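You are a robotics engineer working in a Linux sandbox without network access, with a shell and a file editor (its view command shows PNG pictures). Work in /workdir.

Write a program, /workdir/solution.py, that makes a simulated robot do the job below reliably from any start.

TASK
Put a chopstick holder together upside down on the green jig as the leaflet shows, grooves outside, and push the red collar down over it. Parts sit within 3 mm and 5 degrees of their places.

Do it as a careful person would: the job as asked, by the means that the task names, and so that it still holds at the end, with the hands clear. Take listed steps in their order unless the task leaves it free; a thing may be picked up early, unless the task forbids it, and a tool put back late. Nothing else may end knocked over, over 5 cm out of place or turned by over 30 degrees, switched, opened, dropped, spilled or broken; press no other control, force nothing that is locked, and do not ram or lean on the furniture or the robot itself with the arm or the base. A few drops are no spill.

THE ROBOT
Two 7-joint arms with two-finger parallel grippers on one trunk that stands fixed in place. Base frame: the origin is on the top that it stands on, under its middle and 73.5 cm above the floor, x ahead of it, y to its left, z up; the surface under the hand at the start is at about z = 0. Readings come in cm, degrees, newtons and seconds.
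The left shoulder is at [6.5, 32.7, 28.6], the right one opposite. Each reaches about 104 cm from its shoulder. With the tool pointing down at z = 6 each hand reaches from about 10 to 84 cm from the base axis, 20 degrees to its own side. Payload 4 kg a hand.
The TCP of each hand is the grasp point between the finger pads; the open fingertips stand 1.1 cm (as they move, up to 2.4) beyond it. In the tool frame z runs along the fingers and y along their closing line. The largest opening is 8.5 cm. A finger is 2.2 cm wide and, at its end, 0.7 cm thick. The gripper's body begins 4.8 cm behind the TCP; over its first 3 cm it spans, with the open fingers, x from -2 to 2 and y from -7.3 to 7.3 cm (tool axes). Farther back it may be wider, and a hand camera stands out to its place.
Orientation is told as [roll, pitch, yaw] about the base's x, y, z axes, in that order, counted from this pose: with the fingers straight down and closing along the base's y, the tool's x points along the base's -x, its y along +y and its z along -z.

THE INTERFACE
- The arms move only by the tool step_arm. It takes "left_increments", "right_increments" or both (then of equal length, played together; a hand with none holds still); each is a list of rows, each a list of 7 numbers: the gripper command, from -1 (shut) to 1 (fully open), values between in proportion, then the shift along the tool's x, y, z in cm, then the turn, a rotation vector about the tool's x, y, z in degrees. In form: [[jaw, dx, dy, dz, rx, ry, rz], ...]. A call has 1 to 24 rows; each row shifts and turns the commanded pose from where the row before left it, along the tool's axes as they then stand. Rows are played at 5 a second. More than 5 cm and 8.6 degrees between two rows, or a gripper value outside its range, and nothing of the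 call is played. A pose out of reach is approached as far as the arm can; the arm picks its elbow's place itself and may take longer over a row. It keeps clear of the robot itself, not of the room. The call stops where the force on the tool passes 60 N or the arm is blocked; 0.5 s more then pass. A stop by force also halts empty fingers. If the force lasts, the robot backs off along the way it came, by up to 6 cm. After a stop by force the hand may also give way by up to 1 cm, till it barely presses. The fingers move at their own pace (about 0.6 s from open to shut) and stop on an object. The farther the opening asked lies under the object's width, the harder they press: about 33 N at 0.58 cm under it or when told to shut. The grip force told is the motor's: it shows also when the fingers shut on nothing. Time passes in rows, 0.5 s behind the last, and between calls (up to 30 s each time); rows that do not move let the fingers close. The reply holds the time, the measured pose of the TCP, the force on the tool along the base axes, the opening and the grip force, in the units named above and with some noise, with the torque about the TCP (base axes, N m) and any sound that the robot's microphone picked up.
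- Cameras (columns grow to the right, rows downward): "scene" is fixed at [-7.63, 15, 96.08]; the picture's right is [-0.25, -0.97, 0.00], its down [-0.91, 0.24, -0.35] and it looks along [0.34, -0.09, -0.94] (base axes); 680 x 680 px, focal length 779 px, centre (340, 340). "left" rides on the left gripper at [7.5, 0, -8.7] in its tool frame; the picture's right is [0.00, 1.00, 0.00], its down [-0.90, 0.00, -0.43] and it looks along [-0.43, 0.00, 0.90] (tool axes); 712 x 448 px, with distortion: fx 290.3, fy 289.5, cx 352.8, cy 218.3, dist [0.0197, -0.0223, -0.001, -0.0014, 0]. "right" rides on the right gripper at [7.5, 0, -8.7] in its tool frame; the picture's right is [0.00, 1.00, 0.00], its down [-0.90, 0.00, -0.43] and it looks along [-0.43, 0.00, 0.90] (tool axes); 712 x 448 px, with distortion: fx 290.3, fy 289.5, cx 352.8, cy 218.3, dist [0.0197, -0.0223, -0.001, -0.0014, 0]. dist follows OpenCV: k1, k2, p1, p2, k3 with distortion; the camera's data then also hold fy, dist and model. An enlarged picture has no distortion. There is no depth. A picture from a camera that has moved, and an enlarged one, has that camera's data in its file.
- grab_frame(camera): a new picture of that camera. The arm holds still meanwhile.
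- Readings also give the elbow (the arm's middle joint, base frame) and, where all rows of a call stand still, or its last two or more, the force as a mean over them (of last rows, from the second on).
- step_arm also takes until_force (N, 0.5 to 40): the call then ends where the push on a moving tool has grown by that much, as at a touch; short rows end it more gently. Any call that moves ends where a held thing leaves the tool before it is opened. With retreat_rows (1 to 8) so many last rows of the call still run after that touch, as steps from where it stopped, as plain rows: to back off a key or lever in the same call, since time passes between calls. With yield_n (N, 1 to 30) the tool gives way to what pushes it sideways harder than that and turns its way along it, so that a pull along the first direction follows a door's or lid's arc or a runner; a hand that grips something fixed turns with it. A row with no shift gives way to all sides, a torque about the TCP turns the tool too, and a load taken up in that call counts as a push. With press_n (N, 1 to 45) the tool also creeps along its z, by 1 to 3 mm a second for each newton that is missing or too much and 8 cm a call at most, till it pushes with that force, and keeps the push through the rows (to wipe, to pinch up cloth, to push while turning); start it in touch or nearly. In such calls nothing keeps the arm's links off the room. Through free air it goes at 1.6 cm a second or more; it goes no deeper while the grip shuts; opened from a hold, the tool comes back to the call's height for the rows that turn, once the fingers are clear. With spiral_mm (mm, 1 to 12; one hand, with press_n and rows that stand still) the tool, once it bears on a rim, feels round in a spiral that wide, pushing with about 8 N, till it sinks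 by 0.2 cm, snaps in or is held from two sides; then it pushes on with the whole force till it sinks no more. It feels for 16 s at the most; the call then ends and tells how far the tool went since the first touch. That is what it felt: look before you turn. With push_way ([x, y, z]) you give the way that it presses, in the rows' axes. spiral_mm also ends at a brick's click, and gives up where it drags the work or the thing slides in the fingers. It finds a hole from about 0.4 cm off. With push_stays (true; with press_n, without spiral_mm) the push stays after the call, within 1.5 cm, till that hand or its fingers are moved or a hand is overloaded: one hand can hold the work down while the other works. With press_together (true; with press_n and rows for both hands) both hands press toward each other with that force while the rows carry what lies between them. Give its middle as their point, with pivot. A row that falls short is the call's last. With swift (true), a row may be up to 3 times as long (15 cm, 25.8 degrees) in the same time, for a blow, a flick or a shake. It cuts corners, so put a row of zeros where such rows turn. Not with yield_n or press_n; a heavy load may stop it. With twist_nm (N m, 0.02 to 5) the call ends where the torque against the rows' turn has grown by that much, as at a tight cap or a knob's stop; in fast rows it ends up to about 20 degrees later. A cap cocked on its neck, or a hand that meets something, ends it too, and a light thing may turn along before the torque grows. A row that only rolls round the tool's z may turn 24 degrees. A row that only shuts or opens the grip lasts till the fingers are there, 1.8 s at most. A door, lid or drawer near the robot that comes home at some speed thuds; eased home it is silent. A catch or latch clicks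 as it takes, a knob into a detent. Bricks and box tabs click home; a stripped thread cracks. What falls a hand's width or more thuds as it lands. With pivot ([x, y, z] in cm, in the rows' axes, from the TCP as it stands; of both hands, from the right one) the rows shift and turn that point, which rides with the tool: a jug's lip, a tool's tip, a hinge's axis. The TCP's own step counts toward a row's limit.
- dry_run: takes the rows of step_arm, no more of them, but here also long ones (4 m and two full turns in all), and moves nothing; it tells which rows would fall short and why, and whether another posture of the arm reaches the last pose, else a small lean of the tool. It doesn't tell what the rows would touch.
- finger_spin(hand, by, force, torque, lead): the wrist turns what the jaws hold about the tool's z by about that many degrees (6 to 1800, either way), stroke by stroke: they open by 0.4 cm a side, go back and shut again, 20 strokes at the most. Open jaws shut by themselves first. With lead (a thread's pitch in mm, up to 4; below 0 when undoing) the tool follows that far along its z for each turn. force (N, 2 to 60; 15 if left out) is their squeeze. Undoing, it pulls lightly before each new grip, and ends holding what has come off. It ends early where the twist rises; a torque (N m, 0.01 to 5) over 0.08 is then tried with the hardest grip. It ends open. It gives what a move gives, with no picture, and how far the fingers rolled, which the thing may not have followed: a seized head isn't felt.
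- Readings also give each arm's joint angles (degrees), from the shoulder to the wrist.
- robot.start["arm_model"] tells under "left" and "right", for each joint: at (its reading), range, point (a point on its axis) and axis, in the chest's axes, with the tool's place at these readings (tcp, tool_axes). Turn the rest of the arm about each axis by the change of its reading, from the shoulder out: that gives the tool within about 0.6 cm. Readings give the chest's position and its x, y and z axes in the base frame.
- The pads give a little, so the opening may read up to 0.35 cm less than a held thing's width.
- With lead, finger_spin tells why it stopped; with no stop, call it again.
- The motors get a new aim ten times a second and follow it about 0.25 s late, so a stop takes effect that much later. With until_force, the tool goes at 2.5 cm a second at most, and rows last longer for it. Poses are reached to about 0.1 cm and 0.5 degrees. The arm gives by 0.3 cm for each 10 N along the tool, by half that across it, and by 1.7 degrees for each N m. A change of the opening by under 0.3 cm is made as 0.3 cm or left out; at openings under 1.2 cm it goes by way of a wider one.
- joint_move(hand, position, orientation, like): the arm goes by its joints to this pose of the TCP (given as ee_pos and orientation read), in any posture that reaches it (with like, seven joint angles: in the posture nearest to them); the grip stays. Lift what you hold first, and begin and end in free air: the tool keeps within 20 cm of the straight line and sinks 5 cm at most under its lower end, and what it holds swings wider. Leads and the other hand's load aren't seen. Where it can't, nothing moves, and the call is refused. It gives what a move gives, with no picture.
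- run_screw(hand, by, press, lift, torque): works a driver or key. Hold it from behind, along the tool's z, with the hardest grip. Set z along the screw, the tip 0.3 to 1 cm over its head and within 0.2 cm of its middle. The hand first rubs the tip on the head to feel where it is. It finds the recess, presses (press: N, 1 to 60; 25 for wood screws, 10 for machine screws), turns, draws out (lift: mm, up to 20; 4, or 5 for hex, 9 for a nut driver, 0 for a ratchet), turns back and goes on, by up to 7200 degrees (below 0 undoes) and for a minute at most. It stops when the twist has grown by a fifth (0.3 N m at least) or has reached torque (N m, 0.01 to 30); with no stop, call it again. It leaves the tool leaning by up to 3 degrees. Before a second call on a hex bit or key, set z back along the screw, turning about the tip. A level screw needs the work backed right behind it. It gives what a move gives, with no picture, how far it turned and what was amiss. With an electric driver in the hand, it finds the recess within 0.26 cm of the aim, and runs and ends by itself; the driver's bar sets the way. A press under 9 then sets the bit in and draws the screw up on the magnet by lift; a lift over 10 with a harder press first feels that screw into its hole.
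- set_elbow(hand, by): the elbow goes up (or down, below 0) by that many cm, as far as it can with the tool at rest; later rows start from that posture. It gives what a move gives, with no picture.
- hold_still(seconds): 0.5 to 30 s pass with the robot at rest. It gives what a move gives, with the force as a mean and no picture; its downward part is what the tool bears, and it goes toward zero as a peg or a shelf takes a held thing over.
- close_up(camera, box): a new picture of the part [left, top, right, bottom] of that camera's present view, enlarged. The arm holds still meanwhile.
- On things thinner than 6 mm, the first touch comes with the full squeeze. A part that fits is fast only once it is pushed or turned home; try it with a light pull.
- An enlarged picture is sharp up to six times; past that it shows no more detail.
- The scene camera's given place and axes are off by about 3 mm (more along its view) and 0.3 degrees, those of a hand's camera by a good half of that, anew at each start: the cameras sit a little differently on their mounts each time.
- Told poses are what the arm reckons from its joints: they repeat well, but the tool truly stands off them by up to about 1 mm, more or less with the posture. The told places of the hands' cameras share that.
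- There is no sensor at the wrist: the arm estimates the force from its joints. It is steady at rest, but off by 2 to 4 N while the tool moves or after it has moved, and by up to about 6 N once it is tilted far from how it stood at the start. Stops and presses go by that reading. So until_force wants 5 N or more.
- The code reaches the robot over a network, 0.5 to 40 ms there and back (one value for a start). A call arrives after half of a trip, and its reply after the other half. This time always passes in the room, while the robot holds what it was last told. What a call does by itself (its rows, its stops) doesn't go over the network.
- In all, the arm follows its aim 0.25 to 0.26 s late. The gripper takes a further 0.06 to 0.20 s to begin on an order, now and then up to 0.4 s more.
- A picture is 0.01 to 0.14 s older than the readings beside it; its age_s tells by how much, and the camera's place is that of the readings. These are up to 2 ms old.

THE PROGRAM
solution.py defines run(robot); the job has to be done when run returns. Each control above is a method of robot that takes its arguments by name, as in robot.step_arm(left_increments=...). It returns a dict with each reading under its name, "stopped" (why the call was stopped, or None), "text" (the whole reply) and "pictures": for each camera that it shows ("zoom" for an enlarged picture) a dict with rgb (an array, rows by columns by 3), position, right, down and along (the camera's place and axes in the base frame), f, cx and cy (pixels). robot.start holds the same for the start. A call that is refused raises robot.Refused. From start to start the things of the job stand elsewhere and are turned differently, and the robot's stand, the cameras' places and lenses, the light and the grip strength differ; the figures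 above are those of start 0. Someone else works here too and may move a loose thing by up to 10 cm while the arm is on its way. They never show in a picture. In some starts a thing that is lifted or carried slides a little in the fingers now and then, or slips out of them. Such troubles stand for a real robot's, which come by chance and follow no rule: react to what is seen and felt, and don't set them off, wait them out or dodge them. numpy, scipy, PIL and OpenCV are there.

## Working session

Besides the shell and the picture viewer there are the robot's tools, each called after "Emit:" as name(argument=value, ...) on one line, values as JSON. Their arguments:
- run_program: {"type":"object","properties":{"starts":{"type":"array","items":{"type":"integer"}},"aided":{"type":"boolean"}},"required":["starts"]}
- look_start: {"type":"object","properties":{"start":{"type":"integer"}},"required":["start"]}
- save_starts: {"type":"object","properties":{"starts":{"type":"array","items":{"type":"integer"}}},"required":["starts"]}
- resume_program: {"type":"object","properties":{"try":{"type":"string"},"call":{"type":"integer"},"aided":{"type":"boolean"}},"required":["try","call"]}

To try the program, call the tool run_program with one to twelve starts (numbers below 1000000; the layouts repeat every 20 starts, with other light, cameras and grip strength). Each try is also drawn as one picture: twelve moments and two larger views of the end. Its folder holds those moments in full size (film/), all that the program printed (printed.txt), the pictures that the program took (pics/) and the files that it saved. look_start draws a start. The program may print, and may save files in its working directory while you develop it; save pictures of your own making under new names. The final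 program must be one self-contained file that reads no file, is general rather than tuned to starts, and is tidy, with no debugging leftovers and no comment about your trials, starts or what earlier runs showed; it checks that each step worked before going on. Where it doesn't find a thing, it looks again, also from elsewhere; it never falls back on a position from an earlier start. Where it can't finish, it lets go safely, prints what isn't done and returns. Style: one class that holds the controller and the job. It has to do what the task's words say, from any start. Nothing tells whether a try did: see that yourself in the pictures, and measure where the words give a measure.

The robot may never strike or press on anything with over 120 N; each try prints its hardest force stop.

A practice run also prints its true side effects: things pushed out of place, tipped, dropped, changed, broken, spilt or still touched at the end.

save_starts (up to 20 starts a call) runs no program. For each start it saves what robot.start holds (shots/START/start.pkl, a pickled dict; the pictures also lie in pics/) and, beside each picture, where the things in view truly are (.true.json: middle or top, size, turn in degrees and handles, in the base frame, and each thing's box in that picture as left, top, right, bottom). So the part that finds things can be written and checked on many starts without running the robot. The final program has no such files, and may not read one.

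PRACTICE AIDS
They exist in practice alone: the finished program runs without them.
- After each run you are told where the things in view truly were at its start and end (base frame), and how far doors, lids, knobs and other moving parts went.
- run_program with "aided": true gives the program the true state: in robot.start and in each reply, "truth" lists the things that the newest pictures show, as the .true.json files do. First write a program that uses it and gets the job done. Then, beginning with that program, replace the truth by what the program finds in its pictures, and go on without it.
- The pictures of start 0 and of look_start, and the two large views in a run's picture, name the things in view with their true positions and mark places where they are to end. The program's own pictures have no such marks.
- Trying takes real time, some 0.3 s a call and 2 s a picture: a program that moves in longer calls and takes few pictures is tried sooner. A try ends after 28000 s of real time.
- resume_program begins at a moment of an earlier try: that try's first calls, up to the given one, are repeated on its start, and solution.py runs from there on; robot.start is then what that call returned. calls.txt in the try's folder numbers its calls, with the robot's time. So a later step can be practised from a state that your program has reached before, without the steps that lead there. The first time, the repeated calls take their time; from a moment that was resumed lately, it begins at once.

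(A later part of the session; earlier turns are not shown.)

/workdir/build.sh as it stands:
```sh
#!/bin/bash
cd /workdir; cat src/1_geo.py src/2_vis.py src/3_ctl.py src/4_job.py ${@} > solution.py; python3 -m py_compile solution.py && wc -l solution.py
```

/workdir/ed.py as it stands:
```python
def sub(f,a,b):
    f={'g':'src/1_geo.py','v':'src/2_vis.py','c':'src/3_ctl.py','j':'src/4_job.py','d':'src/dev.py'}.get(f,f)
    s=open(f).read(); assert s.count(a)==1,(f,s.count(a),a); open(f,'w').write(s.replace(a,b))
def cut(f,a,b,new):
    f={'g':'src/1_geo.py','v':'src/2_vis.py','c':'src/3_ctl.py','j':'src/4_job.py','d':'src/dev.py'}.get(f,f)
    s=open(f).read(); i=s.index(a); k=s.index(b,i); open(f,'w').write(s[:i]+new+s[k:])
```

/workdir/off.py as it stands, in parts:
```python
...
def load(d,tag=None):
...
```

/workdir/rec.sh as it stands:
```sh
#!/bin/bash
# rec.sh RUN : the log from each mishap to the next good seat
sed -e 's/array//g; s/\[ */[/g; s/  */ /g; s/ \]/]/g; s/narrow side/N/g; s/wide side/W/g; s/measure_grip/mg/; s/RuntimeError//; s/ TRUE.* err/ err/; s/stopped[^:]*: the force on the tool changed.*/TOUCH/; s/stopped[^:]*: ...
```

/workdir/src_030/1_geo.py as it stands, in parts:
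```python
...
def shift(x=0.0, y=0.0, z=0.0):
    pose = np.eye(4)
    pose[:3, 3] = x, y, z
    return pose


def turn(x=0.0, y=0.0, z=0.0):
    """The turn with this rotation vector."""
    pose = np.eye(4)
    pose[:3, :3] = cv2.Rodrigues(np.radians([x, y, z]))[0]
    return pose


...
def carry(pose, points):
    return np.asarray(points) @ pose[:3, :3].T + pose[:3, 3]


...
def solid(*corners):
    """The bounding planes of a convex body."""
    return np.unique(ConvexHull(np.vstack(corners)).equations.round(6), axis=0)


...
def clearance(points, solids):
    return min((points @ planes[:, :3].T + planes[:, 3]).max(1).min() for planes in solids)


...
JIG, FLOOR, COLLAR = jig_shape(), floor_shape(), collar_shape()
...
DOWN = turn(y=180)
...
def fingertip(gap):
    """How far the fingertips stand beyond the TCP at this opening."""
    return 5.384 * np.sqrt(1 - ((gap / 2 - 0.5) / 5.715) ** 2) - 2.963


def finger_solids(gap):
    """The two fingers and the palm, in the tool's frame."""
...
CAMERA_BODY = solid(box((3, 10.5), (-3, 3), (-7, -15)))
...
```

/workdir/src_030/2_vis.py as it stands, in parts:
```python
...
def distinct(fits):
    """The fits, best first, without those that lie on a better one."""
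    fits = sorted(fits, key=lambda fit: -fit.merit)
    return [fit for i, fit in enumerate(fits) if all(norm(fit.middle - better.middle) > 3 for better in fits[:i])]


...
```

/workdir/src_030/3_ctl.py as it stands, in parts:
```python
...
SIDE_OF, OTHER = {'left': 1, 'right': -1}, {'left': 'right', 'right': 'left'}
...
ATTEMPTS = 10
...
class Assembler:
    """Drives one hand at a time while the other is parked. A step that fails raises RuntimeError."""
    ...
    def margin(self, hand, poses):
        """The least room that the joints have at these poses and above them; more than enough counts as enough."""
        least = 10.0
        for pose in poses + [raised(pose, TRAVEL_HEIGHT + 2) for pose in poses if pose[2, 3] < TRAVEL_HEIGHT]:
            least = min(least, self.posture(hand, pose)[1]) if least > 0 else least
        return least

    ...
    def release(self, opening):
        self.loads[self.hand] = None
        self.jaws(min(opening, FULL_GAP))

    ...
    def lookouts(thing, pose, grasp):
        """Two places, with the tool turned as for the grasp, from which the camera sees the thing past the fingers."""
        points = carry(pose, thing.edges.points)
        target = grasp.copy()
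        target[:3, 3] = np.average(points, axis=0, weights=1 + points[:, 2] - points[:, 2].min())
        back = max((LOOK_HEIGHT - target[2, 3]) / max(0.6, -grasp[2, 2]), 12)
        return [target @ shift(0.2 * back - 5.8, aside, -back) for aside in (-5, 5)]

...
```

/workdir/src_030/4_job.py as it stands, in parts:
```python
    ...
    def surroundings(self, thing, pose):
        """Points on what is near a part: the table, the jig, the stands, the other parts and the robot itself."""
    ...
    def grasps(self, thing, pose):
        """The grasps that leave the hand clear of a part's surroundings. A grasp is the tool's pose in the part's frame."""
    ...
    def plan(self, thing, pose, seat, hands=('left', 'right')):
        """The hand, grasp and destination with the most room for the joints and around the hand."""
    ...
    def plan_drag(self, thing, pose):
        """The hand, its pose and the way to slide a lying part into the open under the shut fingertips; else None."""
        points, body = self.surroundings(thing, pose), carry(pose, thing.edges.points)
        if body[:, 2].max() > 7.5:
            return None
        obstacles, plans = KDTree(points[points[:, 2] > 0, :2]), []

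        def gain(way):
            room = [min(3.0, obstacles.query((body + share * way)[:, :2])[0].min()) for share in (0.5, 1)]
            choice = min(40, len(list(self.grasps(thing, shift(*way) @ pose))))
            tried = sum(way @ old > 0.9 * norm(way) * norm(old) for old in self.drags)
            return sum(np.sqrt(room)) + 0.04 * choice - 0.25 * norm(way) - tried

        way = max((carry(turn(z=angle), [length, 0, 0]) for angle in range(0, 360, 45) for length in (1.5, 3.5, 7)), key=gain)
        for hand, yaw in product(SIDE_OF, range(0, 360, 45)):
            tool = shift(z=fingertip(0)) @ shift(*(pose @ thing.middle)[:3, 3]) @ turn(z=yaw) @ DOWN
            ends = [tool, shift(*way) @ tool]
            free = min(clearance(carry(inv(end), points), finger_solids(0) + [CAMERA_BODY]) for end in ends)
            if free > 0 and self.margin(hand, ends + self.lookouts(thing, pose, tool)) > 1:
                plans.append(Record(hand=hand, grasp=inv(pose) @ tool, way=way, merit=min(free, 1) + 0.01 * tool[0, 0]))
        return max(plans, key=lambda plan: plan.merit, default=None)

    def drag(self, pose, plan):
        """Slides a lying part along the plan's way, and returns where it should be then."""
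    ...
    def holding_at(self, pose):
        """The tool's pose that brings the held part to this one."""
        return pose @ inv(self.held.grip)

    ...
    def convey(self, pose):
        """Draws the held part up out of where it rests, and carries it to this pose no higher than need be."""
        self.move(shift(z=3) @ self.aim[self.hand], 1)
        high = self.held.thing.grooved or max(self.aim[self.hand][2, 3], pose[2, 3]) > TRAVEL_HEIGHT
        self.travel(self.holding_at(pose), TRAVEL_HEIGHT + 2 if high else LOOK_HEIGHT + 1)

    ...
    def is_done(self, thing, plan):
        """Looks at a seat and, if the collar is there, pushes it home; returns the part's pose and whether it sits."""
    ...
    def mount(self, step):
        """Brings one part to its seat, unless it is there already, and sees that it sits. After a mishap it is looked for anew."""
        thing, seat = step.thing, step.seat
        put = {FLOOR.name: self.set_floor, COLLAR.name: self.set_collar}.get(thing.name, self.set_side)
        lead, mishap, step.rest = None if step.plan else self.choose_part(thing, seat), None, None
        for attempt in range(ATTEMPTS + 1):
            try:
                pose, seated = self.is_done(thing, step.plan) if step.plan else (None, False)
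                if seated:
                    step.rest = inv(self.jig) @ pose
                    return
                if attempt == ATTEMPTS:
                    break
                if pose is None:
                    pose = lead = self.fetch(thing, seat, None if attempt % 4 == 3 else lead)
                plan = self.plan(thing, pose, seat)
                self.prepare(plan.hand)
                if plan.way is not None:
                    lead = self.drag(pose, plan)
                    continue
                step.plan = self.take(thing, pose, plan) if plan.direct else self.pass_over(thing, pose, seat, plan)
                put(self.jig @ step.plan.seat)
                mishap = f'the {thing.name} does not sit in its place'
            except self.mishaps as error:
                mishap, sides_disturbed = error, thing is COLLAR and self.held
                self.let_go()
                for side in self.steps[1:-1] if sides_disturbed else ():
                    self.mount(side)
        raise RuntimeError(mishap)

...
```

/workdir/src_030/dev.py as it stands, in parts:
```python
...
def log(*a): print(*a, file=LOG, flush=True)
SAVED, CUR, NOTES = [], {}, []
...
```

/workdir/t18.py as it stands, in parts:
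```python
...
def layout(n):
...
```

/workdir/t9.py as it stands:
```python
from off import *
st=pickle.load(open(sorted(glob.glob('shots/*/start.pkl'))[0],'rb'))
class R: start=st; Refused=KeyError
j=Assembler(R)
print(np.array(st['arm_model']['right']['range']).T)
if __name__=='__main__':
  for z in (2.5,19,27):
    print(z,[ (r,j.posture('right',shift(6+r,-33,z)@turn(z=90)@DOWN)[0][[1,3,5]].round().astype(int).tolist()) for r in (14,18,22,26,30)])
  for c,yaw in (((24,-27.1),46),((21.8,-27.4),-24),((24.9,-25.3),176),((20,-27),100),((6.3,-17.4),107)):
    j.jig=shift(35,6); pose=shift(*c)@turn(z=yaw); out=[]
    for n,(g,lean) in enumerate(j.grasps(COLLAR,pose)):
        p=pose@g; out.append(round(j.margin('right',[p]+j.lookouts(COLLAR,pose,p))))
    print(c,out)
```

View /workdir/runs/030_start114/film.png

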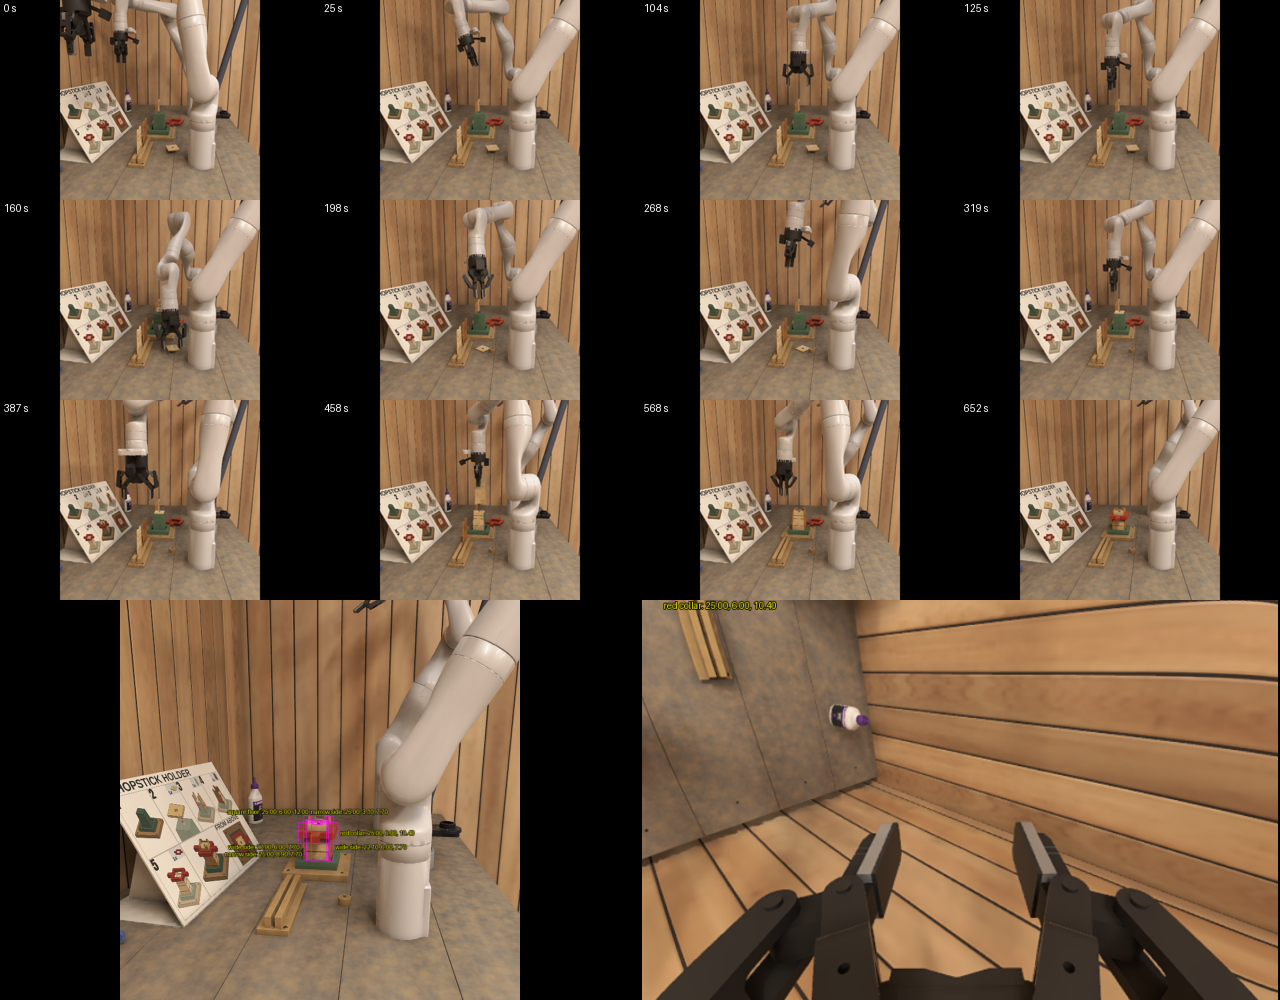

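```bash
cd /workdir && ls runs/030_start114/pics | grep png | sed -n 10,40p | tr '\n' ' '; sed -n '52,100p' runs/030_start114/calls.txt | tr '\n' ';'; python3 - <<'E'
from PIL import Image
ims=[Image.open(f'/workdir/runs/030_start114/film/{n}.png') for n in ('03_125s','04_160s','05_198s','06_268s')]
print(ims[0].size)
w,h=ims[0].size
o=Image.new('RGB',(1400,350))
for i,m in enumerate(ims): o.paste(m.crop((int(w*.35),int(h*.5),int(w*.75),int(h*.9))).resize((350,350)),(350*i,0))
o.save('/workdir/v/a.png')
E
```

```text
030_left.png 033_left.png 039_zoom.png 044_zoom.png 049_zoom.png 054_zoom.png 060_zoom.png 063_zoom.png 082_zoom.png 085_zoom.png 090_zoom.png 093_zoom.png 099_right.png 102_right.png 105_right.png 108_right.png 115_left.png 118_left.png 122_left.png 125_left.png 131_zoom.png 134_zoom.png 146_zoom.png 155_zoom.png 158_zoom.png 164_zoom.png 168_zoom.png 172_zoom.png 177_zoom.png 182_zoom.png 185_zoom.png 52 147.8 s close_up;53 150.9 s step_arm;54 152.0 s step_arm;55 157.5 s step_arm;56 159.9 s step_arm;57 161.5 s step_arm;58 162.9 s step_arm;59 164.6 s step_arm;60 166.2 s step_arm;61 167.1 s step_arm;62 168.3 s step_arm;63 169.0 s step_arm;64 179.9 s joint_move;65 180.6 s step_arm;66 181.7 s hold_still;67 181.7 s close_up;68 183.1 s step_arm;69 184.2 s hold_still;70 184.2 s close_up;71 198.3 s joint_move;72 199.2 s step_arm;73 200.3 s hold_still;74 200.3 s close_up;75 201.7 s step_arm;76 202.8 s hold_still;77 202.8 s close_up;78 204.6 s step_arm;79 205.6 s step_arm;80 221.7 s joint_move;81 222.7 s hold_still;82 222.7 s grab_frame;83 224.2 s step_arm;84 225.2 s hold_still;85 225.3 s grab_frame;86 228.1 s joint_move;87 229.1 s hold_still;88 229.2 s grab_frame;89 230.6 s step_arm;90 231.6 s hold_still;91 231.7 s grab_frame;92 234.8 s joint_move;93 235.5 s step_arm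;94 249.2 s joint_move;95 250.2 s hold_still;96 250.2 s grab_frame;97 251.7 s step_arm;98 252.7 s hold_still;99 252.8 s grab_frame;100 268.4 s joint_move;(640, 400)
```

View /workdir/v/a.png

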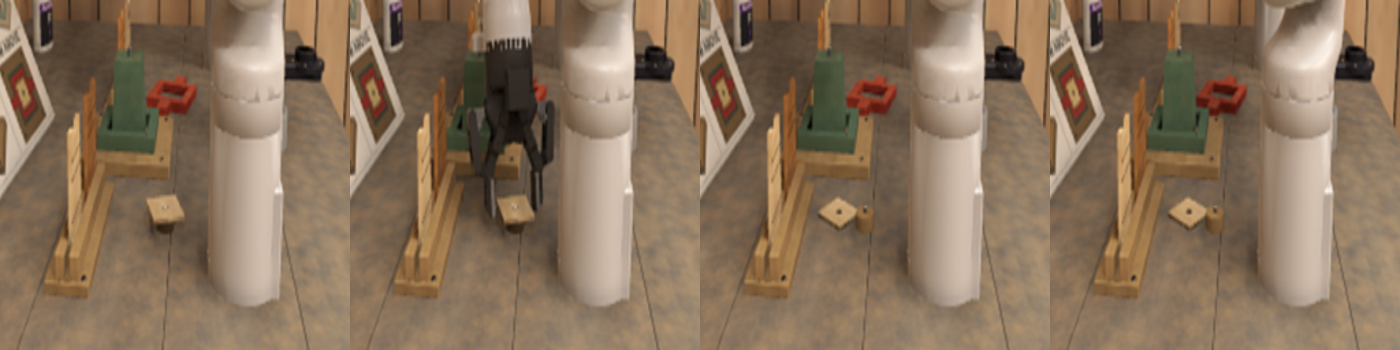

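```bash
cd /workdir && cat > t39.py <<'E'
from ed import *
sub('j', '''        for attempt in range(ATTEMPTS + 1):
            try:
                pose, seated = self.is_done(thing, step.plan) if step.plan else (None, False)
                if seated:
                    step.rest = inv(self.jig) @ pose
                    return
                if attempt == ATTEMPTS:
                    break
''', '''        for attempt in range(ATTEMPTS + 1):
            try:
                pose, seated = self.is_done(thing, step.plan) if step.plan else (None, False)
                if seated:
                    step.rest = inv(self.jig) @ pose
                    return
                if attempt == ATTEMPTS:
                    break
                if mishap:
                    print(f'Trying {step.name} again: {mishap}.')
''')
sub('j', '''                    lead = self.drag(pose, plan)
''', '''                    lead, mishap = self.drag(pose, plan), 'it had to be slid into the open first'
''')
sub('j', '''mishap = f'the {thing.name} does not sit in its place\'''', '''mishap = 'it does not sit in its place\'''')
E
python3 t39.py
cat > src/dev_place.py <<'E'

PLACES = {0: (1, 9.5, 0), 1: (-9.3, 2, 20), 3: (1.5, -9.6, 30), 5: (9.2, -3, 10), 7: (1.0, 21, 0), 9: (-6.8, 6.5, 25), 11: (6, 10, 20), 13: (0, 7, 0), 15: (-5.5, 19, 10), 17: (6.5, 22, 0)}
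_bring = Assembler.bring
def _dropping(self, pose):
    if not CUR.get('done'):
        CUR['done'] = 1
        import json
        key = min(range(20), key=lambda n: norm(np.array(LAYOUTS[n]) - np.r_[self.jig[:2, 3], [p.middle[:2] for p in self.loose if p.thing is COLLAR][0]]))
        x, y, a = PLACES[key]
        opts = [self.jig @ shift(x, y, 7) @ turn(z=a + 90 * k) for k in range(4)]
        pts = self.surroundings(FLOOR, opts[0])
        ok = [o for o in opts if self.margin(self.hand, [self.holding_at(o)]) > 1]
        there = max(ok, key=lambda o: clearance(carry(inv(self.holding_at(o)), pts), finger_solids(6) + [CAMERA_BODY]))
        while clearance(carry(inv(self.holding_at(there)), pts), finger_solids(6) + [CAMERA_BODY]) < 0.3: there = shift(z=1) @ there
        self.convey(there); self.release(6); self.robot.hold_still(seconds=1.5)
        T = self.robot.grab_frame(camera='scene').get('truth') or []
        log('LANDED', key, there[2, 3], [(np.array(t['centre']) - self.jig[:3, 3], t['yaw'], t['tilt']) for t in T if 'floor' in t['name']])
        raise RuntimeError('test drop')
    return _bring(self, pose)
Assembler.bring = _dropping
STEPS = STEPS[:1]
E
python3 - <<'E' >> src/dev_place.py
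import json,glob
L={}
for n in range(20):
    T=json.load(open(glob.glob(f'/workdir/shots/{n}/**/*scene*.true.json',recursive=True)[0])); T=T if isinstance(T,list) else T['things']
    W=[t['centre'] for t in T if 'wide' in t['name']]; c=[t for t in T if 'collar' in t['name']][0]
    L[n]=(round(W[0][0]-4,1),round((W[0][1]+W[1][1])/2,1),round(c['centre'][0],1),round(c['centre'][1],1))
print('LAYOUTS =',L)
E
tail -1 src/dev_place.py; ./build.sh src/dev.py src/dev_place.py
```

```text
LAYOUTS = {0: (30.0, 1.0, 6.5, -13.1), 1: (35.0, -4.0, 16.6, -14.1), 2: (30.0, 21.0, 12.5, -0.8), 3: (30.0, 1.0, 18.8, -16.9), 4: (35.0, 11.0, 25.0, -20.8), 5: (30.0, 1.0, 6.3, -17.4), 6: (35.0, 6.0, 24.9, -25.3), 7: (35.0, 1.0, 19.2, -16.7), 8: (35.0, 6.0, 24.0, -27.1), 9: (35.0, 6.0, 15.8, -2.0), 10: (35.0, 16.0, 21.4, -7.8), 11: (35.0, -4.0, 12.1, -18.0), 12: (35.0, 6.0, 21.8, -27.4), 13: (30.0, 6.0, 21.6, -11.4), 14: (25.0, 6.0, 17.9, -13.6), 15: (35.0, 6.0, 27.8, -13.4), 16: (35.0, 6.0, 22.3, -17.8), 17: (35.0, -4.0, 15.1, -13.4), 18: (35.0, 16.0, 14.0, -5.5), 19: (30.0, 6.0, 20.2, -21.8)}
1383 solution.py
```

Emit:
run_program(starts=[0,1,3,5,7,9,11,13], aided=true)

```text
start 0: the program ran to its end; ended at 729 s after 284 calls; force stops 0; side effects: none; picture: runs/031_start0/film.png
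truly, at the start (base frame, cm): wide side middle [34.0, 18.0, 7.1], turned -90.0 degrees; narrow side middle [34.0, 28.5, 7.1], turned -90.0 degrees; wide side middle [34.0, -16.0, 7.1], turned -90.0 degrees; narrow side middle [34.0, -26.5, 7.1], turned -90.0 degrees; square floor middle [22.0, 20.0, 1.9], turned -70.0 degrees; red collar middle [6.5, -13.1, 0.8], turned 19.0 degrees; leaflet middle [50.4, -6.7, 13.3], turned -93.0 degrees; g clamp middle [59.0, 48.0, 1.3], turned -70.0 degrees
truly, at the end (base frame, cm): wide side middle [34.0, 18.2, 7.1], turned -90.0 degrees; narrow side middle [34.0, 28.5, 7.1], turned -90.0 degrees; wide side middle [34.0, -16.0, 7.1], turned -90.0 degrees; narrow side middle [34.0, -26.5, 7.1], turned -90.0 degrees; square floor middle [29.9, 1.0, 12.0], turned -1.0 degrees; red collar middle [6.5, -13.1, 0.8], turned 19.0 degrees
Trying the floor again: test drop.
Trying the floor again: it had to be slid into the open first.
Trying the floor again: it had to be slid into the open first.
Trying the floor again: it had to be slid into the open first.
The holder is put together and the collar is pushed down.
['test drop']

start 1: the program ran to its end; ended at 374 s after 160 calls; force stops 0; side effects: none; picture: runs/031_start1/film.png
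truly, at the start (base frame, cm): wide side middle [39.0, 13.0, 7.1], turned -90.0 degrees; narrow side middle [39.0, 23.5, 7.1], turned -90.0 degrees; wide side middle [39.0, -21.0, 7.1], turned -90.0 degrees; narrow side middle [39.0, -31.5, 7.1], turned -90.0 degrees; square floor middle [27.0, 15.0, 1.9], turned -70.0 degrees; red collar middle [16.6, -14.1, 0.8], turned -38.0 degrees; leaflet middle [59.0, -11.7, 13.3], turned -86.0 degrees; g clamp middle [64.0, 43.0, 1.3], turned -70.0 degrees
truly, at the end (base frame, cm): wide side middle [39.0, 13.0, 7.1], turned -90.0 degrees; narrow side middle [39.0, 23.5, 7.1], turned -90.0 degrees; wide side middle [39.0, -21.0, 7.1], turned -90.0 degrees; narrow side middle [39.0, -31.5, 7.1], turned -90.0 degrees; square floor middle [35.0, -4.0, 12.0], turned -90.0 degrees; red collar middle [16.6, -14.1, 0.8], turned -38.0 degrees
Trying the floor again: test drop.
The holder is put together and the collar is pushed down.
['test drop']

start 3: the program ran to its end; ended at 1581 s after 602 calls; force stops 0; side effects: none; picture: runs/031_start3/film.png
truly, at the start (base frame, cm): wide side middle [34.0, 18.0, 7.1], turned -90.0 degrees; narrow side middle [34.0, 28.5, 7.1], turned -90.0 degrees; wide side middle [34.0, -16.0, 7.1], turned -90.0 degrees; narrow side middle [34.0, -26.5, 7.1], turned -90.0 degrees; square floor middle [22.0, 20.0, 1.9], turned -70.0 degrees; red collar middle [18.8, -16.9, 0.8], turned -16.0 degrees; leaflet middle [52.9, -10.3, 13.3], turned -89.0 degrees
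truly, at the end (base frame, cm): wide side middle [34.0, 18.0, 7.1], turned -90.0 degrees; narrow side middle [34.0, 28.5, 7.1], turned -90.0 degrees; wide side middle [34.0, -16.0, 7.1], turned -90.0 degrees; narrow side middle [34.0, -26.5, 7.1], turned -90.0 degrees; square floor middle [31.3, -8.6, 1.4], turned -76.0 degrees; red collar middle [18.8, -16.9, 0.8], turned -16.0 degrees
Trying the floor again: test drop.
Trying the floor again: no hand can get at the floor.
Trying the floor again: no hand can get at the floor.
Trying the floor again: the fingers did not close on the floor.
Trying the floor again: the fingers did not close on the floor.
Trying the floor again: the fingers did not close on the floor.
Trying the floor again: the fingers did not close on the floor.
Trying the floor again: no hand can get at the floor.
Trying the floor again: no hand can get at the floor.
Not done: the floor (no hand can get at the floor).
['test drop', 'no hand can get at floor', 'no hand can get at floor', 'no hand can get at floor', 'no hand can get at floor', 'no hand can get at floor', 'fingers did not close on floor', 'fingers did not close on floor', 'fingers did not close on floor', 'fingers did not close on floor', 'no hand can get at floor', 'no hand can get at floor', 'no hand can get at floor', 'no hand can get at floor', 'no hand can get at floor', 'no hand can get at floor', 'no hand can get at floor', 'no hand can get at floor', 'no hand can get at floor', 'no hand can get at floor', 'no hand can get at floor', 'no hand can get at floor', 'no hand can get at floor', 'no hand can get at floor', 'no hand can get at floor']

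start 5: the program ran to its end; ended at 382 s after 180 calls; force stops 0; side effects: none; picture: runs/031_start5/film.png
truly, at the start (base frame, cm): wide side middle [34.0, 18.0, 7.1], turned -90.0 degrees; narrow side middle [34.0, 28.5, 7.1], turned -90.0 degrees; wide side middle [34.0, -16.0, 7.1], turned -90.0 degrees; narrow side middle [34.0, -26.5, 7.1], turned -90.0 degrees; square floor middle [22.0, 20.0, 1.9], turned -70.0 degrees; red collar middle [6.3, -17.4, 0.8], turned 107.0 degrees; leaflet middle [55.1, 4.7, 13.3], turned -105.0 degrees
truly, at the end (base frame, cm): wide side middle [34.0, 18.0, 7.1], turned -90.0 degrees; narrow side middle [34.0, 28.5, 7.1], turned -90.0 degrees; wide side middle [34.0, -16.0, 7.1], turned -90.0 degrees; narrow side middle [34.0, -26.5, 7.1], turned -90.0 degrees; square floor middle [29.9, 1.0, 12.0], turned 1.0 degrees; red collar middle [6.3, -17.4, 0.8], turned 107.0 degrees
Trying the floor again: test drop.
Trying the floor again: the fingers met something on their way to the floor.
The holder is put together and the collar is pushed down.
['test drop', 'fingers met something on their way']

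start 7: the program ran to its end; ended at 329 s after 143 calls; force stops 0; side effects: none; picture: runs/031_start7/film.png
truly, at the start (base frame, cm): wide side middle [39.0, 18.0, 7.1], turned -90.0 degrees; narrow side middle [39.0, 28.5, 7.1], turned -90.0 degrees; wide side middle [39.0, -16.0, 7.1], turned -90.0 degrees; narrow side middle [39.0, -26.5, 7.1], turned -90.0 degrees; square floor middle [27.0, 20.0, 1.9], turned -70.0 degrees; red collar middle [19.2, -16.7, 0.8], turned 73.0 degrees; leaflet middle [60.5, 3.7, 13.3], turned -79.0 degrees
truly, at the end (base frame, cm): wide side middle [39.0, 18.0, 7.1], turned -90.0 degrees; narrow side middle [39.0, 28.5, 7.1], turned -90.0 degrees; wide side middle [39.0, -16.0, 7.1], turned -90.0 degrees; narrow side middle [39.0, -26.5, 7.1], turned -90.0 degrees; square floor middle [35.0, 1.0, 12.0], turned -90.0 degrees; red collar middle [19.2, -16.7, 0.8], turned 73.0 degrees
Trying the floor again: test drop.
The holder is put together and the collar is pushed down.
['test drop']

start 9: the program ran to its end; ended at 393 s after 162 calls; force stops 0; side effects: none; picture: runs/031_start9/film.png
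truly, at the start (base frame, cm): wide side middle [39.0, 23.0, 7.1], turned -90.0 degrees; narrow side middle [39.0, 33.5, 7.1], turned -90.0 degrees; wide side middle [39.0, -11.0, 7.1], turned -90.0 degrees; narrow side middle [39.0, -21.5, 7.1], turned -90.0 degrees; square floor middle [27.0, 25.0, 1.9], turned -70.0 degrees; red collar middle [15.8, -2.0, 0.8], turned -63.0 degrees; leaflet middle [59.5, 16.8, 13.3], turned -94.0 degrees
truly, at the end (base frame, cm): wide side middle [39.0, 23.0, 7.1], turned -90.0 degrees; narrow side middle [39.0, 33.5, 7.1], turned -90.0 degrees; wide side middle [39.0, -11.0, 7.1], turned -90.0 degrees; narrow side middle [39.0, -21.5, 7.1], turned -90.0 degrees; square floor middle [35.0, 6.1, 12.0], turned 180.0 degrees; red collar middle [15.8, -2.0, 0.8], turned -63.0 degrees
Trying the floor again: test drop.
The holder is put together and the collar is pushed down.
['test drop']

start 11: the program ran to its end; ended at 637 s after 278 calls; force stops 0; side effects: none; picture: runs/031_start11/film.png
truly, at the start (base frame, cm): wide side middle [39.0, 13.0, 7.1], turned -90.0 degrees; narrow side middle [39.0, 23.5, 7.1], turned -90.0 degrees; wide side middle [39.0, -21.0, 7.1], turned -90.0 degrees; narrow side middle [39.0, -31.5, 7.1], turned -90.0 degrees; square floor middle [27.0, 15.0, 1.9], turned -70.0 degrees; red collar middle [12.1, -18.0, 0.8], turned -126.0 degrees; leaflet middle [59.1, -5.8, 13.3], turned -87.0 degrees
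truly, at the end (base frame, cm): wide side middle [39.0, 13.1, 7.1], turned -90.0 degrees; narrow side middle [39.0, 23.5, 7.1], turned -90.0 degrees; wide side middle [39.0, -21.0, 7.1], turned -90.0 degrees; narrow side middle [39.0, -31.5, 7.1], turned -90.0 degrees; square floor middle [34.9, -4.1, 12.0], turned 179.0 degrees; red collar middle [12.1, -18.0, 0.8], turned -126.0 degrees
Trying the floor again: test drop.
Trying the floor again: the fingers met something on their way to the floor.
Trying the floor again: the fingers met something on their way to the floor.
Trying the floor again: the fingers met something on their way to the floor.
Trying the floor again: the fingers met something on their way to the floor.
The holder is put together and the collar is pushed down.
['test drop', 'fingers met something on their way', 'fingers met something on their way', 'fingers met something on their way', 'fingers met something on their way']

start 13: the program ran to its end; ended at 364 s after 160 calls; force stops 0; side effects: none; picture: runs/031_start13/film.png
truly, at the start (base frame, cm): wide side middle [34.0, 23.0, 7.1], turned -90.0 degrees; narrow side middle [34.0, 33.5, 7.1], turned -90.0 degrees; wide side middle [34.0, -11.0, 7.1], turned -90.0 degrees; narrow side middle [34.0, -21.5, 7.1], turned -90.0 degrees; square floor middle [22.0, 25.0, 1.9], turned -70.0 degrees; red collar middle [21.6, -11.4, 0.8], turned -163.0 degrees; leaflet middle [55.0, -0.6, 13.3], turned -94.0 degrees
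truly, at the end (base frame, cm): wide side middle [34.0, 23.0, 7.1], turned -90.0 degrees; narrow side middle [34.0, 33.5, 7.1], turned -90.0 degrees; wide side middle [34.0, -11.0, 7.1], turned -90.0 degrees; narrow side middle [34.0, -21.5, 7.1], turned -90.0 degrees; square floor middle [30.0, 6.0, 12.0], turned 90.0 degrees; red collar middle [21.6, -11.4, 0.8], turned -163.0 degrees
Trying the floor again: test drop.
The holder is put together and the collar is pushed down.
['test drop']
```

```bash
cd /workdir; for r in 0 3 11; do echo "== $r"; W=130 ./rec.sh 031_start$r | grep -v "inspect floor.*None\|take_stock\|examine floor 0.[0-4]" | head -24; done
```

```text
== 0
LANDED 0 6.999144709162108 [(([1.3 , 9.59, 1.3]), 90.0, 27)]
75 171s v16-16 r plan ('floor', 'right', 28) 16.5 
111 242s v26-26 l plan DRAG left [-4.95 4.95 0.]
132 311s v30-32 l examine floor 0.94 [0.17 -0.13 -0.11 -0.62 -5.15 0.71] at [1.17 9.52 1.47] err [-0.15 0.11 -0.]
 stop 136 drag [31.2, 10.72, 4.06] [0.4, 0.5, 0.6] TOUCH
146 355s v34-34 r plan ('floor', 'right', 32) 8.8 
182 426s v44-44 l plan DRAG left [-3.5 0. 0.]
189 471s v44-46 l examine floor 0.94 [-0.17 -0.01 -0.19 -1.21 5.18 0.84] at [0.88 9.69 1.53] err [-0.17 0.15 -0.01]
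189 471s v46-46 l plan DRAG left [-4.95 4.95 0.]
 stop 193 drag [30.71, 10.85, 4.37] [-0.3, -0.9, 0.7] TOUCH
231 586s v56-56 l plan DRAG left [-1.5 0. 0.]
238 624s v56-58 l examine floor 0.93 [0.19 -0. -0.15 0.2 -5.39 1.05] at [0.86 9.67 1.51] err [-0.17 0.16 -0.01]
 stop 242 drag [30.71, 10.85, 4.35] [0.6, -1.1, 0.8] TOUCH
252 674s v60-60 r plan ('floor', 'right', 32) 7.8 
260 685s v60-62 r examine floor 0.8 [-0. -0.96 -0.07 1.94 -1.33 0.9] at [-0.78 9.85 1.29] err [-0.01 0.07 -0.03]
260 685s v62-62 r plan ('floor', 'right', 34) 6.3 
271 706s v62-63 r mg 0.99 moved 0.18 total [-0.01 -0.06 0.05 -0.93 2.38 -0.39] err [-0. 0.03 -0.05]
282 717s v63-65 r inspect floor 0.89 [-0.07 0.06 0. -0.32 -1.61 -0.47] ok=True err [0.01 0.07 -0.05]
== 3
LANDED 3 6.999914296082768 [(([1.29, -9.64, 1.4]), -76.0, 24)]
74 171s v16-16 r plan ('floor', 'right', 28) 16.7 
110 242s v26-26 l plan DRAG left [-1.5 0. 0.]
133 319s v30-32 l examine floor 0.93 [-0.11 0.01 -0.16 3.71 1.52 -0.63] at [1.27 -9.58 1.52] err [0.13 0.09 -0.07]
 !! 133 319.1 mount/plan ('no hand can get at the floor')
 !! 145 356.3 mount/fetch/plan ('no hand can get at the floor')
180 468s v42-44 l examine floor 0.95 [0. 0.06 -0.05 -2.34 1.12 -0.24] at [1.26 -9.63 1.39] err [0.15 0.09 -0.06]
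 !! 180 467.5 mount/plan ('no hand can get at the floor')
 !! 220 566.3 mount/fetch/plan ('no hand can get at the floor')
220 566s v54-54 l plan DRAG right [-7. 0. 0.]
 !! 256 666.8 mount/fetch/plan ('no hand can get at the floor')
256 667s v64-64 l plan ('floor', 'left', 54) -0.1 
263 690s v64-66 l examine floor 0.75 [-0.19 -0.22 -0.23 -7.21 -5.49 -0.04] at [4.89 30.88 1.89] err [3.49 40.39 0.26]
263 690s v66-66 l plan ('floor', 'left', 54) 0.7 
 !! 268 702.8 mount/pick ('the fingers did not close on the floor')
280 729s v68-68 r plan ('floor', 'left', 52) -2.5 
289 750s v68-70 l examine floor 0.82 [-0.11 0.04 0.36 -3.59 5.68 -0.52] at [4.67 30.69 1.66] err [3.37 40.49 0.59]
289 750s v70-70 l plan ('floor', 'left', 50) 2.0 
 !! 294 761.9 mount/pick ('the fingers did not close on the floor')
306 790s v72-72 r plan ('floor', 'left', 52) 0.8 
315 811s v72-74 l examine floor 0.71 [0.09 0.26 0.65 4.32 7.13 0.76] at [4.56 30.79 1.99] err [3.49 40.85 1.18]
315 811s v74-74 l plan ('floor', 'left', 45) 7.5 
 !! 320 822.9 mount/pick ('the fingers did not close on the floor')
332 852s v76-76 r plan ('floor', 'left', 47) 6.0 
== 11
LANDED 11 6.998489959886671 [(([6.04, 9.78, 1.8]), -71.0, 8)]
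74 184s v16-16 r plan ('floor', 'right', 0) 16.9 
110 273s v26-26 l plan ('floor', 'left', 36) 5.1 
133 340s v30-32 l examine floor 0.91 [-0.13 0.22 0.05 -1.61 -0.06 0.38] at [5.78 9.54 1.72] err [-0.1 0.02 -0.05]
133 340s v32-32 l plan ('floor', 'left', 36) 4.7 
 stop 137 pick [41.13, 5.72, 4.55] [1.4, -2.0, -1.1] TOUCH
 !! 137 350.5 mount/pick ('the fingers met something on their way to the floor')
149 367s v34-34 r plan ('floor', 'right', 36) 4.7 
157 387s v34-36 r examine floor 0.94 [0.05 -0.02 0.01 -0.02 0.15 -0.35] at [5.94 9.8 1.75] err [-0.11 -0.04 -0.03]
157 387s v36-36 r plan ('floor', 'right', 36) 4.8 
 stop 161 pick [41.1, 5.73, 4.56] [0.5, 0.1, 0.5] TOUCH
 !! 161 397.7 mount/pick ('the fingers met something on their way to the floor')
198 474s v46-46 l plan ('floor', 'left', 8) 4.8 
205 494s v46-48 l examine floor 0.94 [0.13 0.06 0.13 1.12 -0.96 0.08] at [6.04 9.61 1.65] err [-0.11 0.01 -0.03]
205 494s v48-48 l plan ('floor', 'left', 8) 4.7 
 stop 209 pick [41.08, 5.67, 4.55] [1.7, -1.0, -1.6] TOUCH
 !! 209 504.2 mount/pick ('the fingers met something on their way to the floor')
221 521s v50-50 r plan ('floor', 'right', 8) 4.7 
229 540s v50-52 r examine floor 0.95 [-0.06 -0.01 -0.03 -0.31 -0.05 -0.31] at [5.93 9.79 1.77] err [-0.09 -0.04 -0.05]
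229 540s v52-52 r plan ('floor', 'right', 8) 4.8 
 stop 233 pick [41.05, 5.68, 4.57] [-0.2, 0.1, 1.2] TOUCH
 !! 233 550.8 mount/pick ('the fingers met something on their way to the floor')
243 573s v54-54 r plan ('floor', 'right', 10) 3.5 
251 592s v54-56 r examine floor 0.94 [-0.01 0.01 0.05 -0.03 0.04 0.05] at [5.95 9.74 1.75] err [-0.09 -0.05 0.01]
```

```bash
cd /workdir && cat > t40.py <<'E'
from ed import *
cut('j', '''        points, body = self.surroundings(thing, pose), carry(pose, thing.edges.points)
''', '''        return max(plans, key=lambda plan: plan.merit, default=None)
''', '''        points, body = self.surroundings(thing, pose), carry(pose, thing.edges.points)
        obstacles, column, plans = points[points[:, 2] > 0], solid(body, body + (0, 0, 20)), []
        ways = [carry(turn(z=angle), [length, 0, 0]) for angle in range(0, 360, 45) for length in (1.5, 3.5, 7)]

        def gain(way):
            blocked = min(clearance(obstacles - share * way, [column]) for share in np.linspace(0.2, 1, 5)) < -0.4
            room = min(3.0, cdist((body + way)[:, :2], obstacles[:, :2]).min())
            choice = min(40, len(list(self.grasps(thing, shift(*way) @ pose))))
            tried = sum(way @ old > 0.9 * norm(way) * norm(old) for old in self.drags)
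            return 2 * np.sqrt(room) + 0.04 * choice - 0.25 * norm(way) - 2 * (blocked + tried)

        if body[:, 2].max() < 7.5:
            way = max(ways, key=gain)
            for hand, yaw, lean in product(SIDE_OF, range(0, 360, 45), (0, -20, 20)):
                tool = shift(*(pose @ thing.middle)[:3, 3]) @ turn(z=yaw) @ turn(y=lean) @ shift(z=fingertip(0)) @ DOWN
                ends = [tool, shift(*way) @ tool]
                free = min(clearance(carry(inv(end), points), finger_solids(0)[::2] + [CAMERA_BODY]) for end in ends)
                if free > 0 and self.margin(hand, ends + self.lookouts(thing, pose, tool)) > 1:
                    merit = min(free, 1) - 0.02 * abs(lean) + 0.01 * tool[0, 0]
                    plans.append(Record(hand=hand, grasp=inv(pose) @ tool, way=way, merit=merit))
''')
E
cat ed.py; sed -n 1,40p t33.py
```

```text
def sub(f,a,b):
    f={'g':'src/1_geo.py','v':'src/2_vis.py','c':'src/3_ctl.py','j':'src/4_job.py','d':'src/dev.py'}.get(f,f)
    s=open(f).read(); assert s.count(a)==1,(f,s.count(a),a); open(f,'w').write(s.replace(a,b))
def cut(f,a,b,new):
    f={'g':'src/1_geo.py','v':'src/2_vis.py','c':'src/3_ctl.py','j':'src/4_job.py','d':'src/dev.py'}.get(f,f)
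    s=open(f).read(); i=s.index(a); k=s.index(b,i); open(f,'w').write(s[:i]+new+s[k:])
from t18 import *
TH={t.name:t for t in (JIG,FLOOR,COLLAR,NARROW,WIDE)}
CASES=[c for f in sorted(glob.glob('v/fallen?.pkl')) for c in pickle.load(open(f,'rb'))]
def scene(c):
    d,name,J,pose,t=c; th=TH[name]; parts=layout(int(d.split('start')[1])%20); rel=(pose@th.middle)[:3,3]-J[:3,3]
    k=(1 if rel[1]>0 else 2) if th is NARROW else (3 if rel[1]<0 else 4)
    j.steps=[Record(thing=t,rest=s) for t,p,s in parts[:k]]; j.loose=j.loose[k+1:]; j.hand='left'
    return th,grounded(th,pose),parts[k][2],rel
if __name__=='__main__':
  for i,c in enumerate(CASES):
    th,pose,seat,rel=scene(c); G=list(j.grasps(th,pose))
    try: r=j.plan(th,pose,seat); r=f'{r.hand} site {r.number//7} {r.merit:.0f} direct {r.direct}' if r.way is None else f'DRAG {r.hand} {r.way} {(pose@r.grasp)[:2,0]} {r.merit:.2f} then {len(list(j.grasps(th,shift(*r.way)@pose)))}'
    except RuntimeError: r='FAIL'
    print(i,c[0][:3],th.name[0],rel.round(1),'tilt',c[4]['tilt'],'normal z %.2f'%abs(pose[2,0]),len(G),r)
```

```bash
cd /workdir && sed -i 's/free = min(clearance(carry(inv(end), points), finger_solids(0)\[::2\]/free = min(clearance(carry(inv(end), obstacles), finger_solids(0)/' t40.py && cat >> t40.py <<'E'
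sub('g', 'from scipy.spatial import ConvexHull, KDTree', 'from scipy.spatial import ConvexHull')
sub('j', '''        mounted = [(self.jig @ part.rest @ part.thing.middle)[:3, 3] for part in self.mounted]
        return [fit for fit in distinct(fits) if fit.merit > 0.3 and all(norm(fit.middle - middle) > 2 for middle in mounted)]
''', '''        taken = [(self.jig @ part.rest @ part.thing.middle)[:3, 3] for part in self.mounted]
        fits = [fit for fit in fits if all(clearance(fit.middle[None], [stand.solid]) > -0.3 for stand in self.stands)]
        return [fit for fit in distinct(fits) if fit.merit > 0.3 and all(norm(fit.middle - middle) > 2 for middle in taken)]
''')
E
python3 t40.py && ./build.sh && time python3 t33.py | grep -v "direct" 
cat > t41.py <<'E'
from t18 import *
for n in (0,3,10,14):
  for x,y,yaw,tilt,z in ((1.3,9.6,0,-27,1.3),(1.3,-9.64,14,24,1.4),(5,-9.7,10,8,1.75),(-3,-9.6,30,24,1.35),(9.6,0,0,None,1.35),(-9.6,0,0,None,1.35),(0.4,20,0,None,.9)):
    parts=layout(n); j.loose=j.loose[1:]; j.hand='left'; j.drags=[]
    R=turn(x=tilt) if tilt is not None else turn(y=25*np.sign(x)) if abs(x)>1 else turn(y=-15)
    pose=j.jig@shift(x,y,z)@R@turn(z=yaw)@inv(FLOOR.middle); out=[]; t0=time.time()
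    for k in range(3):
        try: r=j.plan(FLOOR,pose,parts[0][2])
        except RuntimeError: out.append('FAIL'); break
        if r.way is None: out.append(f'grasp {r.merit:.0f}'); break
        out.append(f'drag {r.way[:2].round(1)} {r.merit:.2f}'); pose=shift(*r.way)@pose
    print(n,x,y,out,round(time.time()-t0))
E
python3 t41.py
```

```text
1289 solution.py
[[-175. -126. -175.    2. -175. -117. -175.]
 [ 175.  126.  175.  145.  175.  117.  175.]]
8 019 n [ 1.  -4.6  7.3] tilt 23 normal z 0.38 0 FAIL
9 019 w [ -2.6 -21.5   0.3] tilt 90 normal z 1.00 0 DRAG left [-3.5  0.   0. ] [ 0.71 -0.71] 1.01 then 56
10 019 n [10.9 -3.3  0.3] tilt 90 normal z 1.00 0 DRAG left [3.5 0.  0. ] [ 1. -0.] 1.01 then 56
23 019 n [-2.7 15.3  0.3] tilt 90 normal z 1.00 0 DRAG left [0.  1.5 0. ] [-0. -1.] 1.00 then 0
26 020 n [ 10.3 -11.9   1.8] tilt 92 normal z 0.83 0 DRAG right [7. 0. 0.] [ 1. -0.] 1.01 then 0
[[-175. -126. -175.    2. -175. -117. -175.]
 [ 175.  126.  175.  145.  175.  117.  175.]]
0 1.3 9.6 ['drag [-1.5  0. ] 0.11', 'grasp 6'] 10
0 1.3 -9.64 ['drag [-4.9 -4.9] 0.05', 'grasp 10'] 10
0 5 -9.7 ['drag [7. 0.] -0.09', 'grasp 16'] 11
0 -3 -9.6 ['grasp 2'] 2
0 9.6 0 ['grasp 14'] 1
0 -9.6 0 ['grasp 12'] 1
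0 0.4 20 ['grasp 1'] 1
3 1.3 9.6 ['drag [-1.5  0. ] 0.11', 'grasp 6'] 12
3 1.3 -9.64 ['FAIL'] 11
3 5 -9.7 ['drag [7. 0.] -0.09', 'grasp 16'] 12
3 -3 -9.6 ['grasp 2'] 2
3 9.6 0 ['grasp 14'] 1
3 -9.6 0 ['grasp 12'] 1
3 0.4 20 ['grasp 1'] 1
10 1.3 9.6 ['drag [-1.5  0. ] 0.11', 'grasp 6'] 13
10 1.3 -9.64 ['drag [-4.9 -4.9] 0.05', 'grasp 11'] 14
10 5 -9.7 ['drag [7. 0.] -0.09', 'grasp 16'] 12
10 -3 -9.6 ['grasp 5'] 1
10 9.6 0 ['grasp 14'] 1
10 -9.6 0 ['grasp 13'] 1
10 0.4 20 ['FAIL'] 12
14 1.3 9.6 ['drag [-1.5  0. ] 0.11', 'grasp 5'] 14
14 1.3 -9.64 ['FAIL'] 13
14 5 -9.7 ['drag [7. 0.] -0.09', 'grasp 16'] 16
14 -3 -9.6 ['grasp 1'] 1
14 9.6 0 ['grasp 14'] 1
14 -9.6 0 ['grasp 8'] 1
14 0.4 20 ['FAIL'] 18Traceback (most recent call last):
  File "/workdir/t33.py", line 12, in <module>
    try: r=j.plan(th,pose,seat); r=f'{r.hand} site {r.number//7} {r.merit:.0f} direct {r.direct}' if r.way is None else f'DRAG {r.hand} {r.way} {(pose@r.grasp)[:2,0]} {r.merit:.2f} then {len(list(j.grasps(th,shift(*r.way)@pose)))}'
           ~~~~~~^^^^^^^^^^^^^^
  File "main", line 950, in plan
  File "main", line 934, in destinations
ValueError: matmul: Input operand 1 has a mismatch in its core dimension 0, with gufunc signature (n?,k),(k,m?)->(n?,m?) (size 0 is different from 4)

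real	2m33.006s
user	2m30.786s
sys	0m2.080s
```

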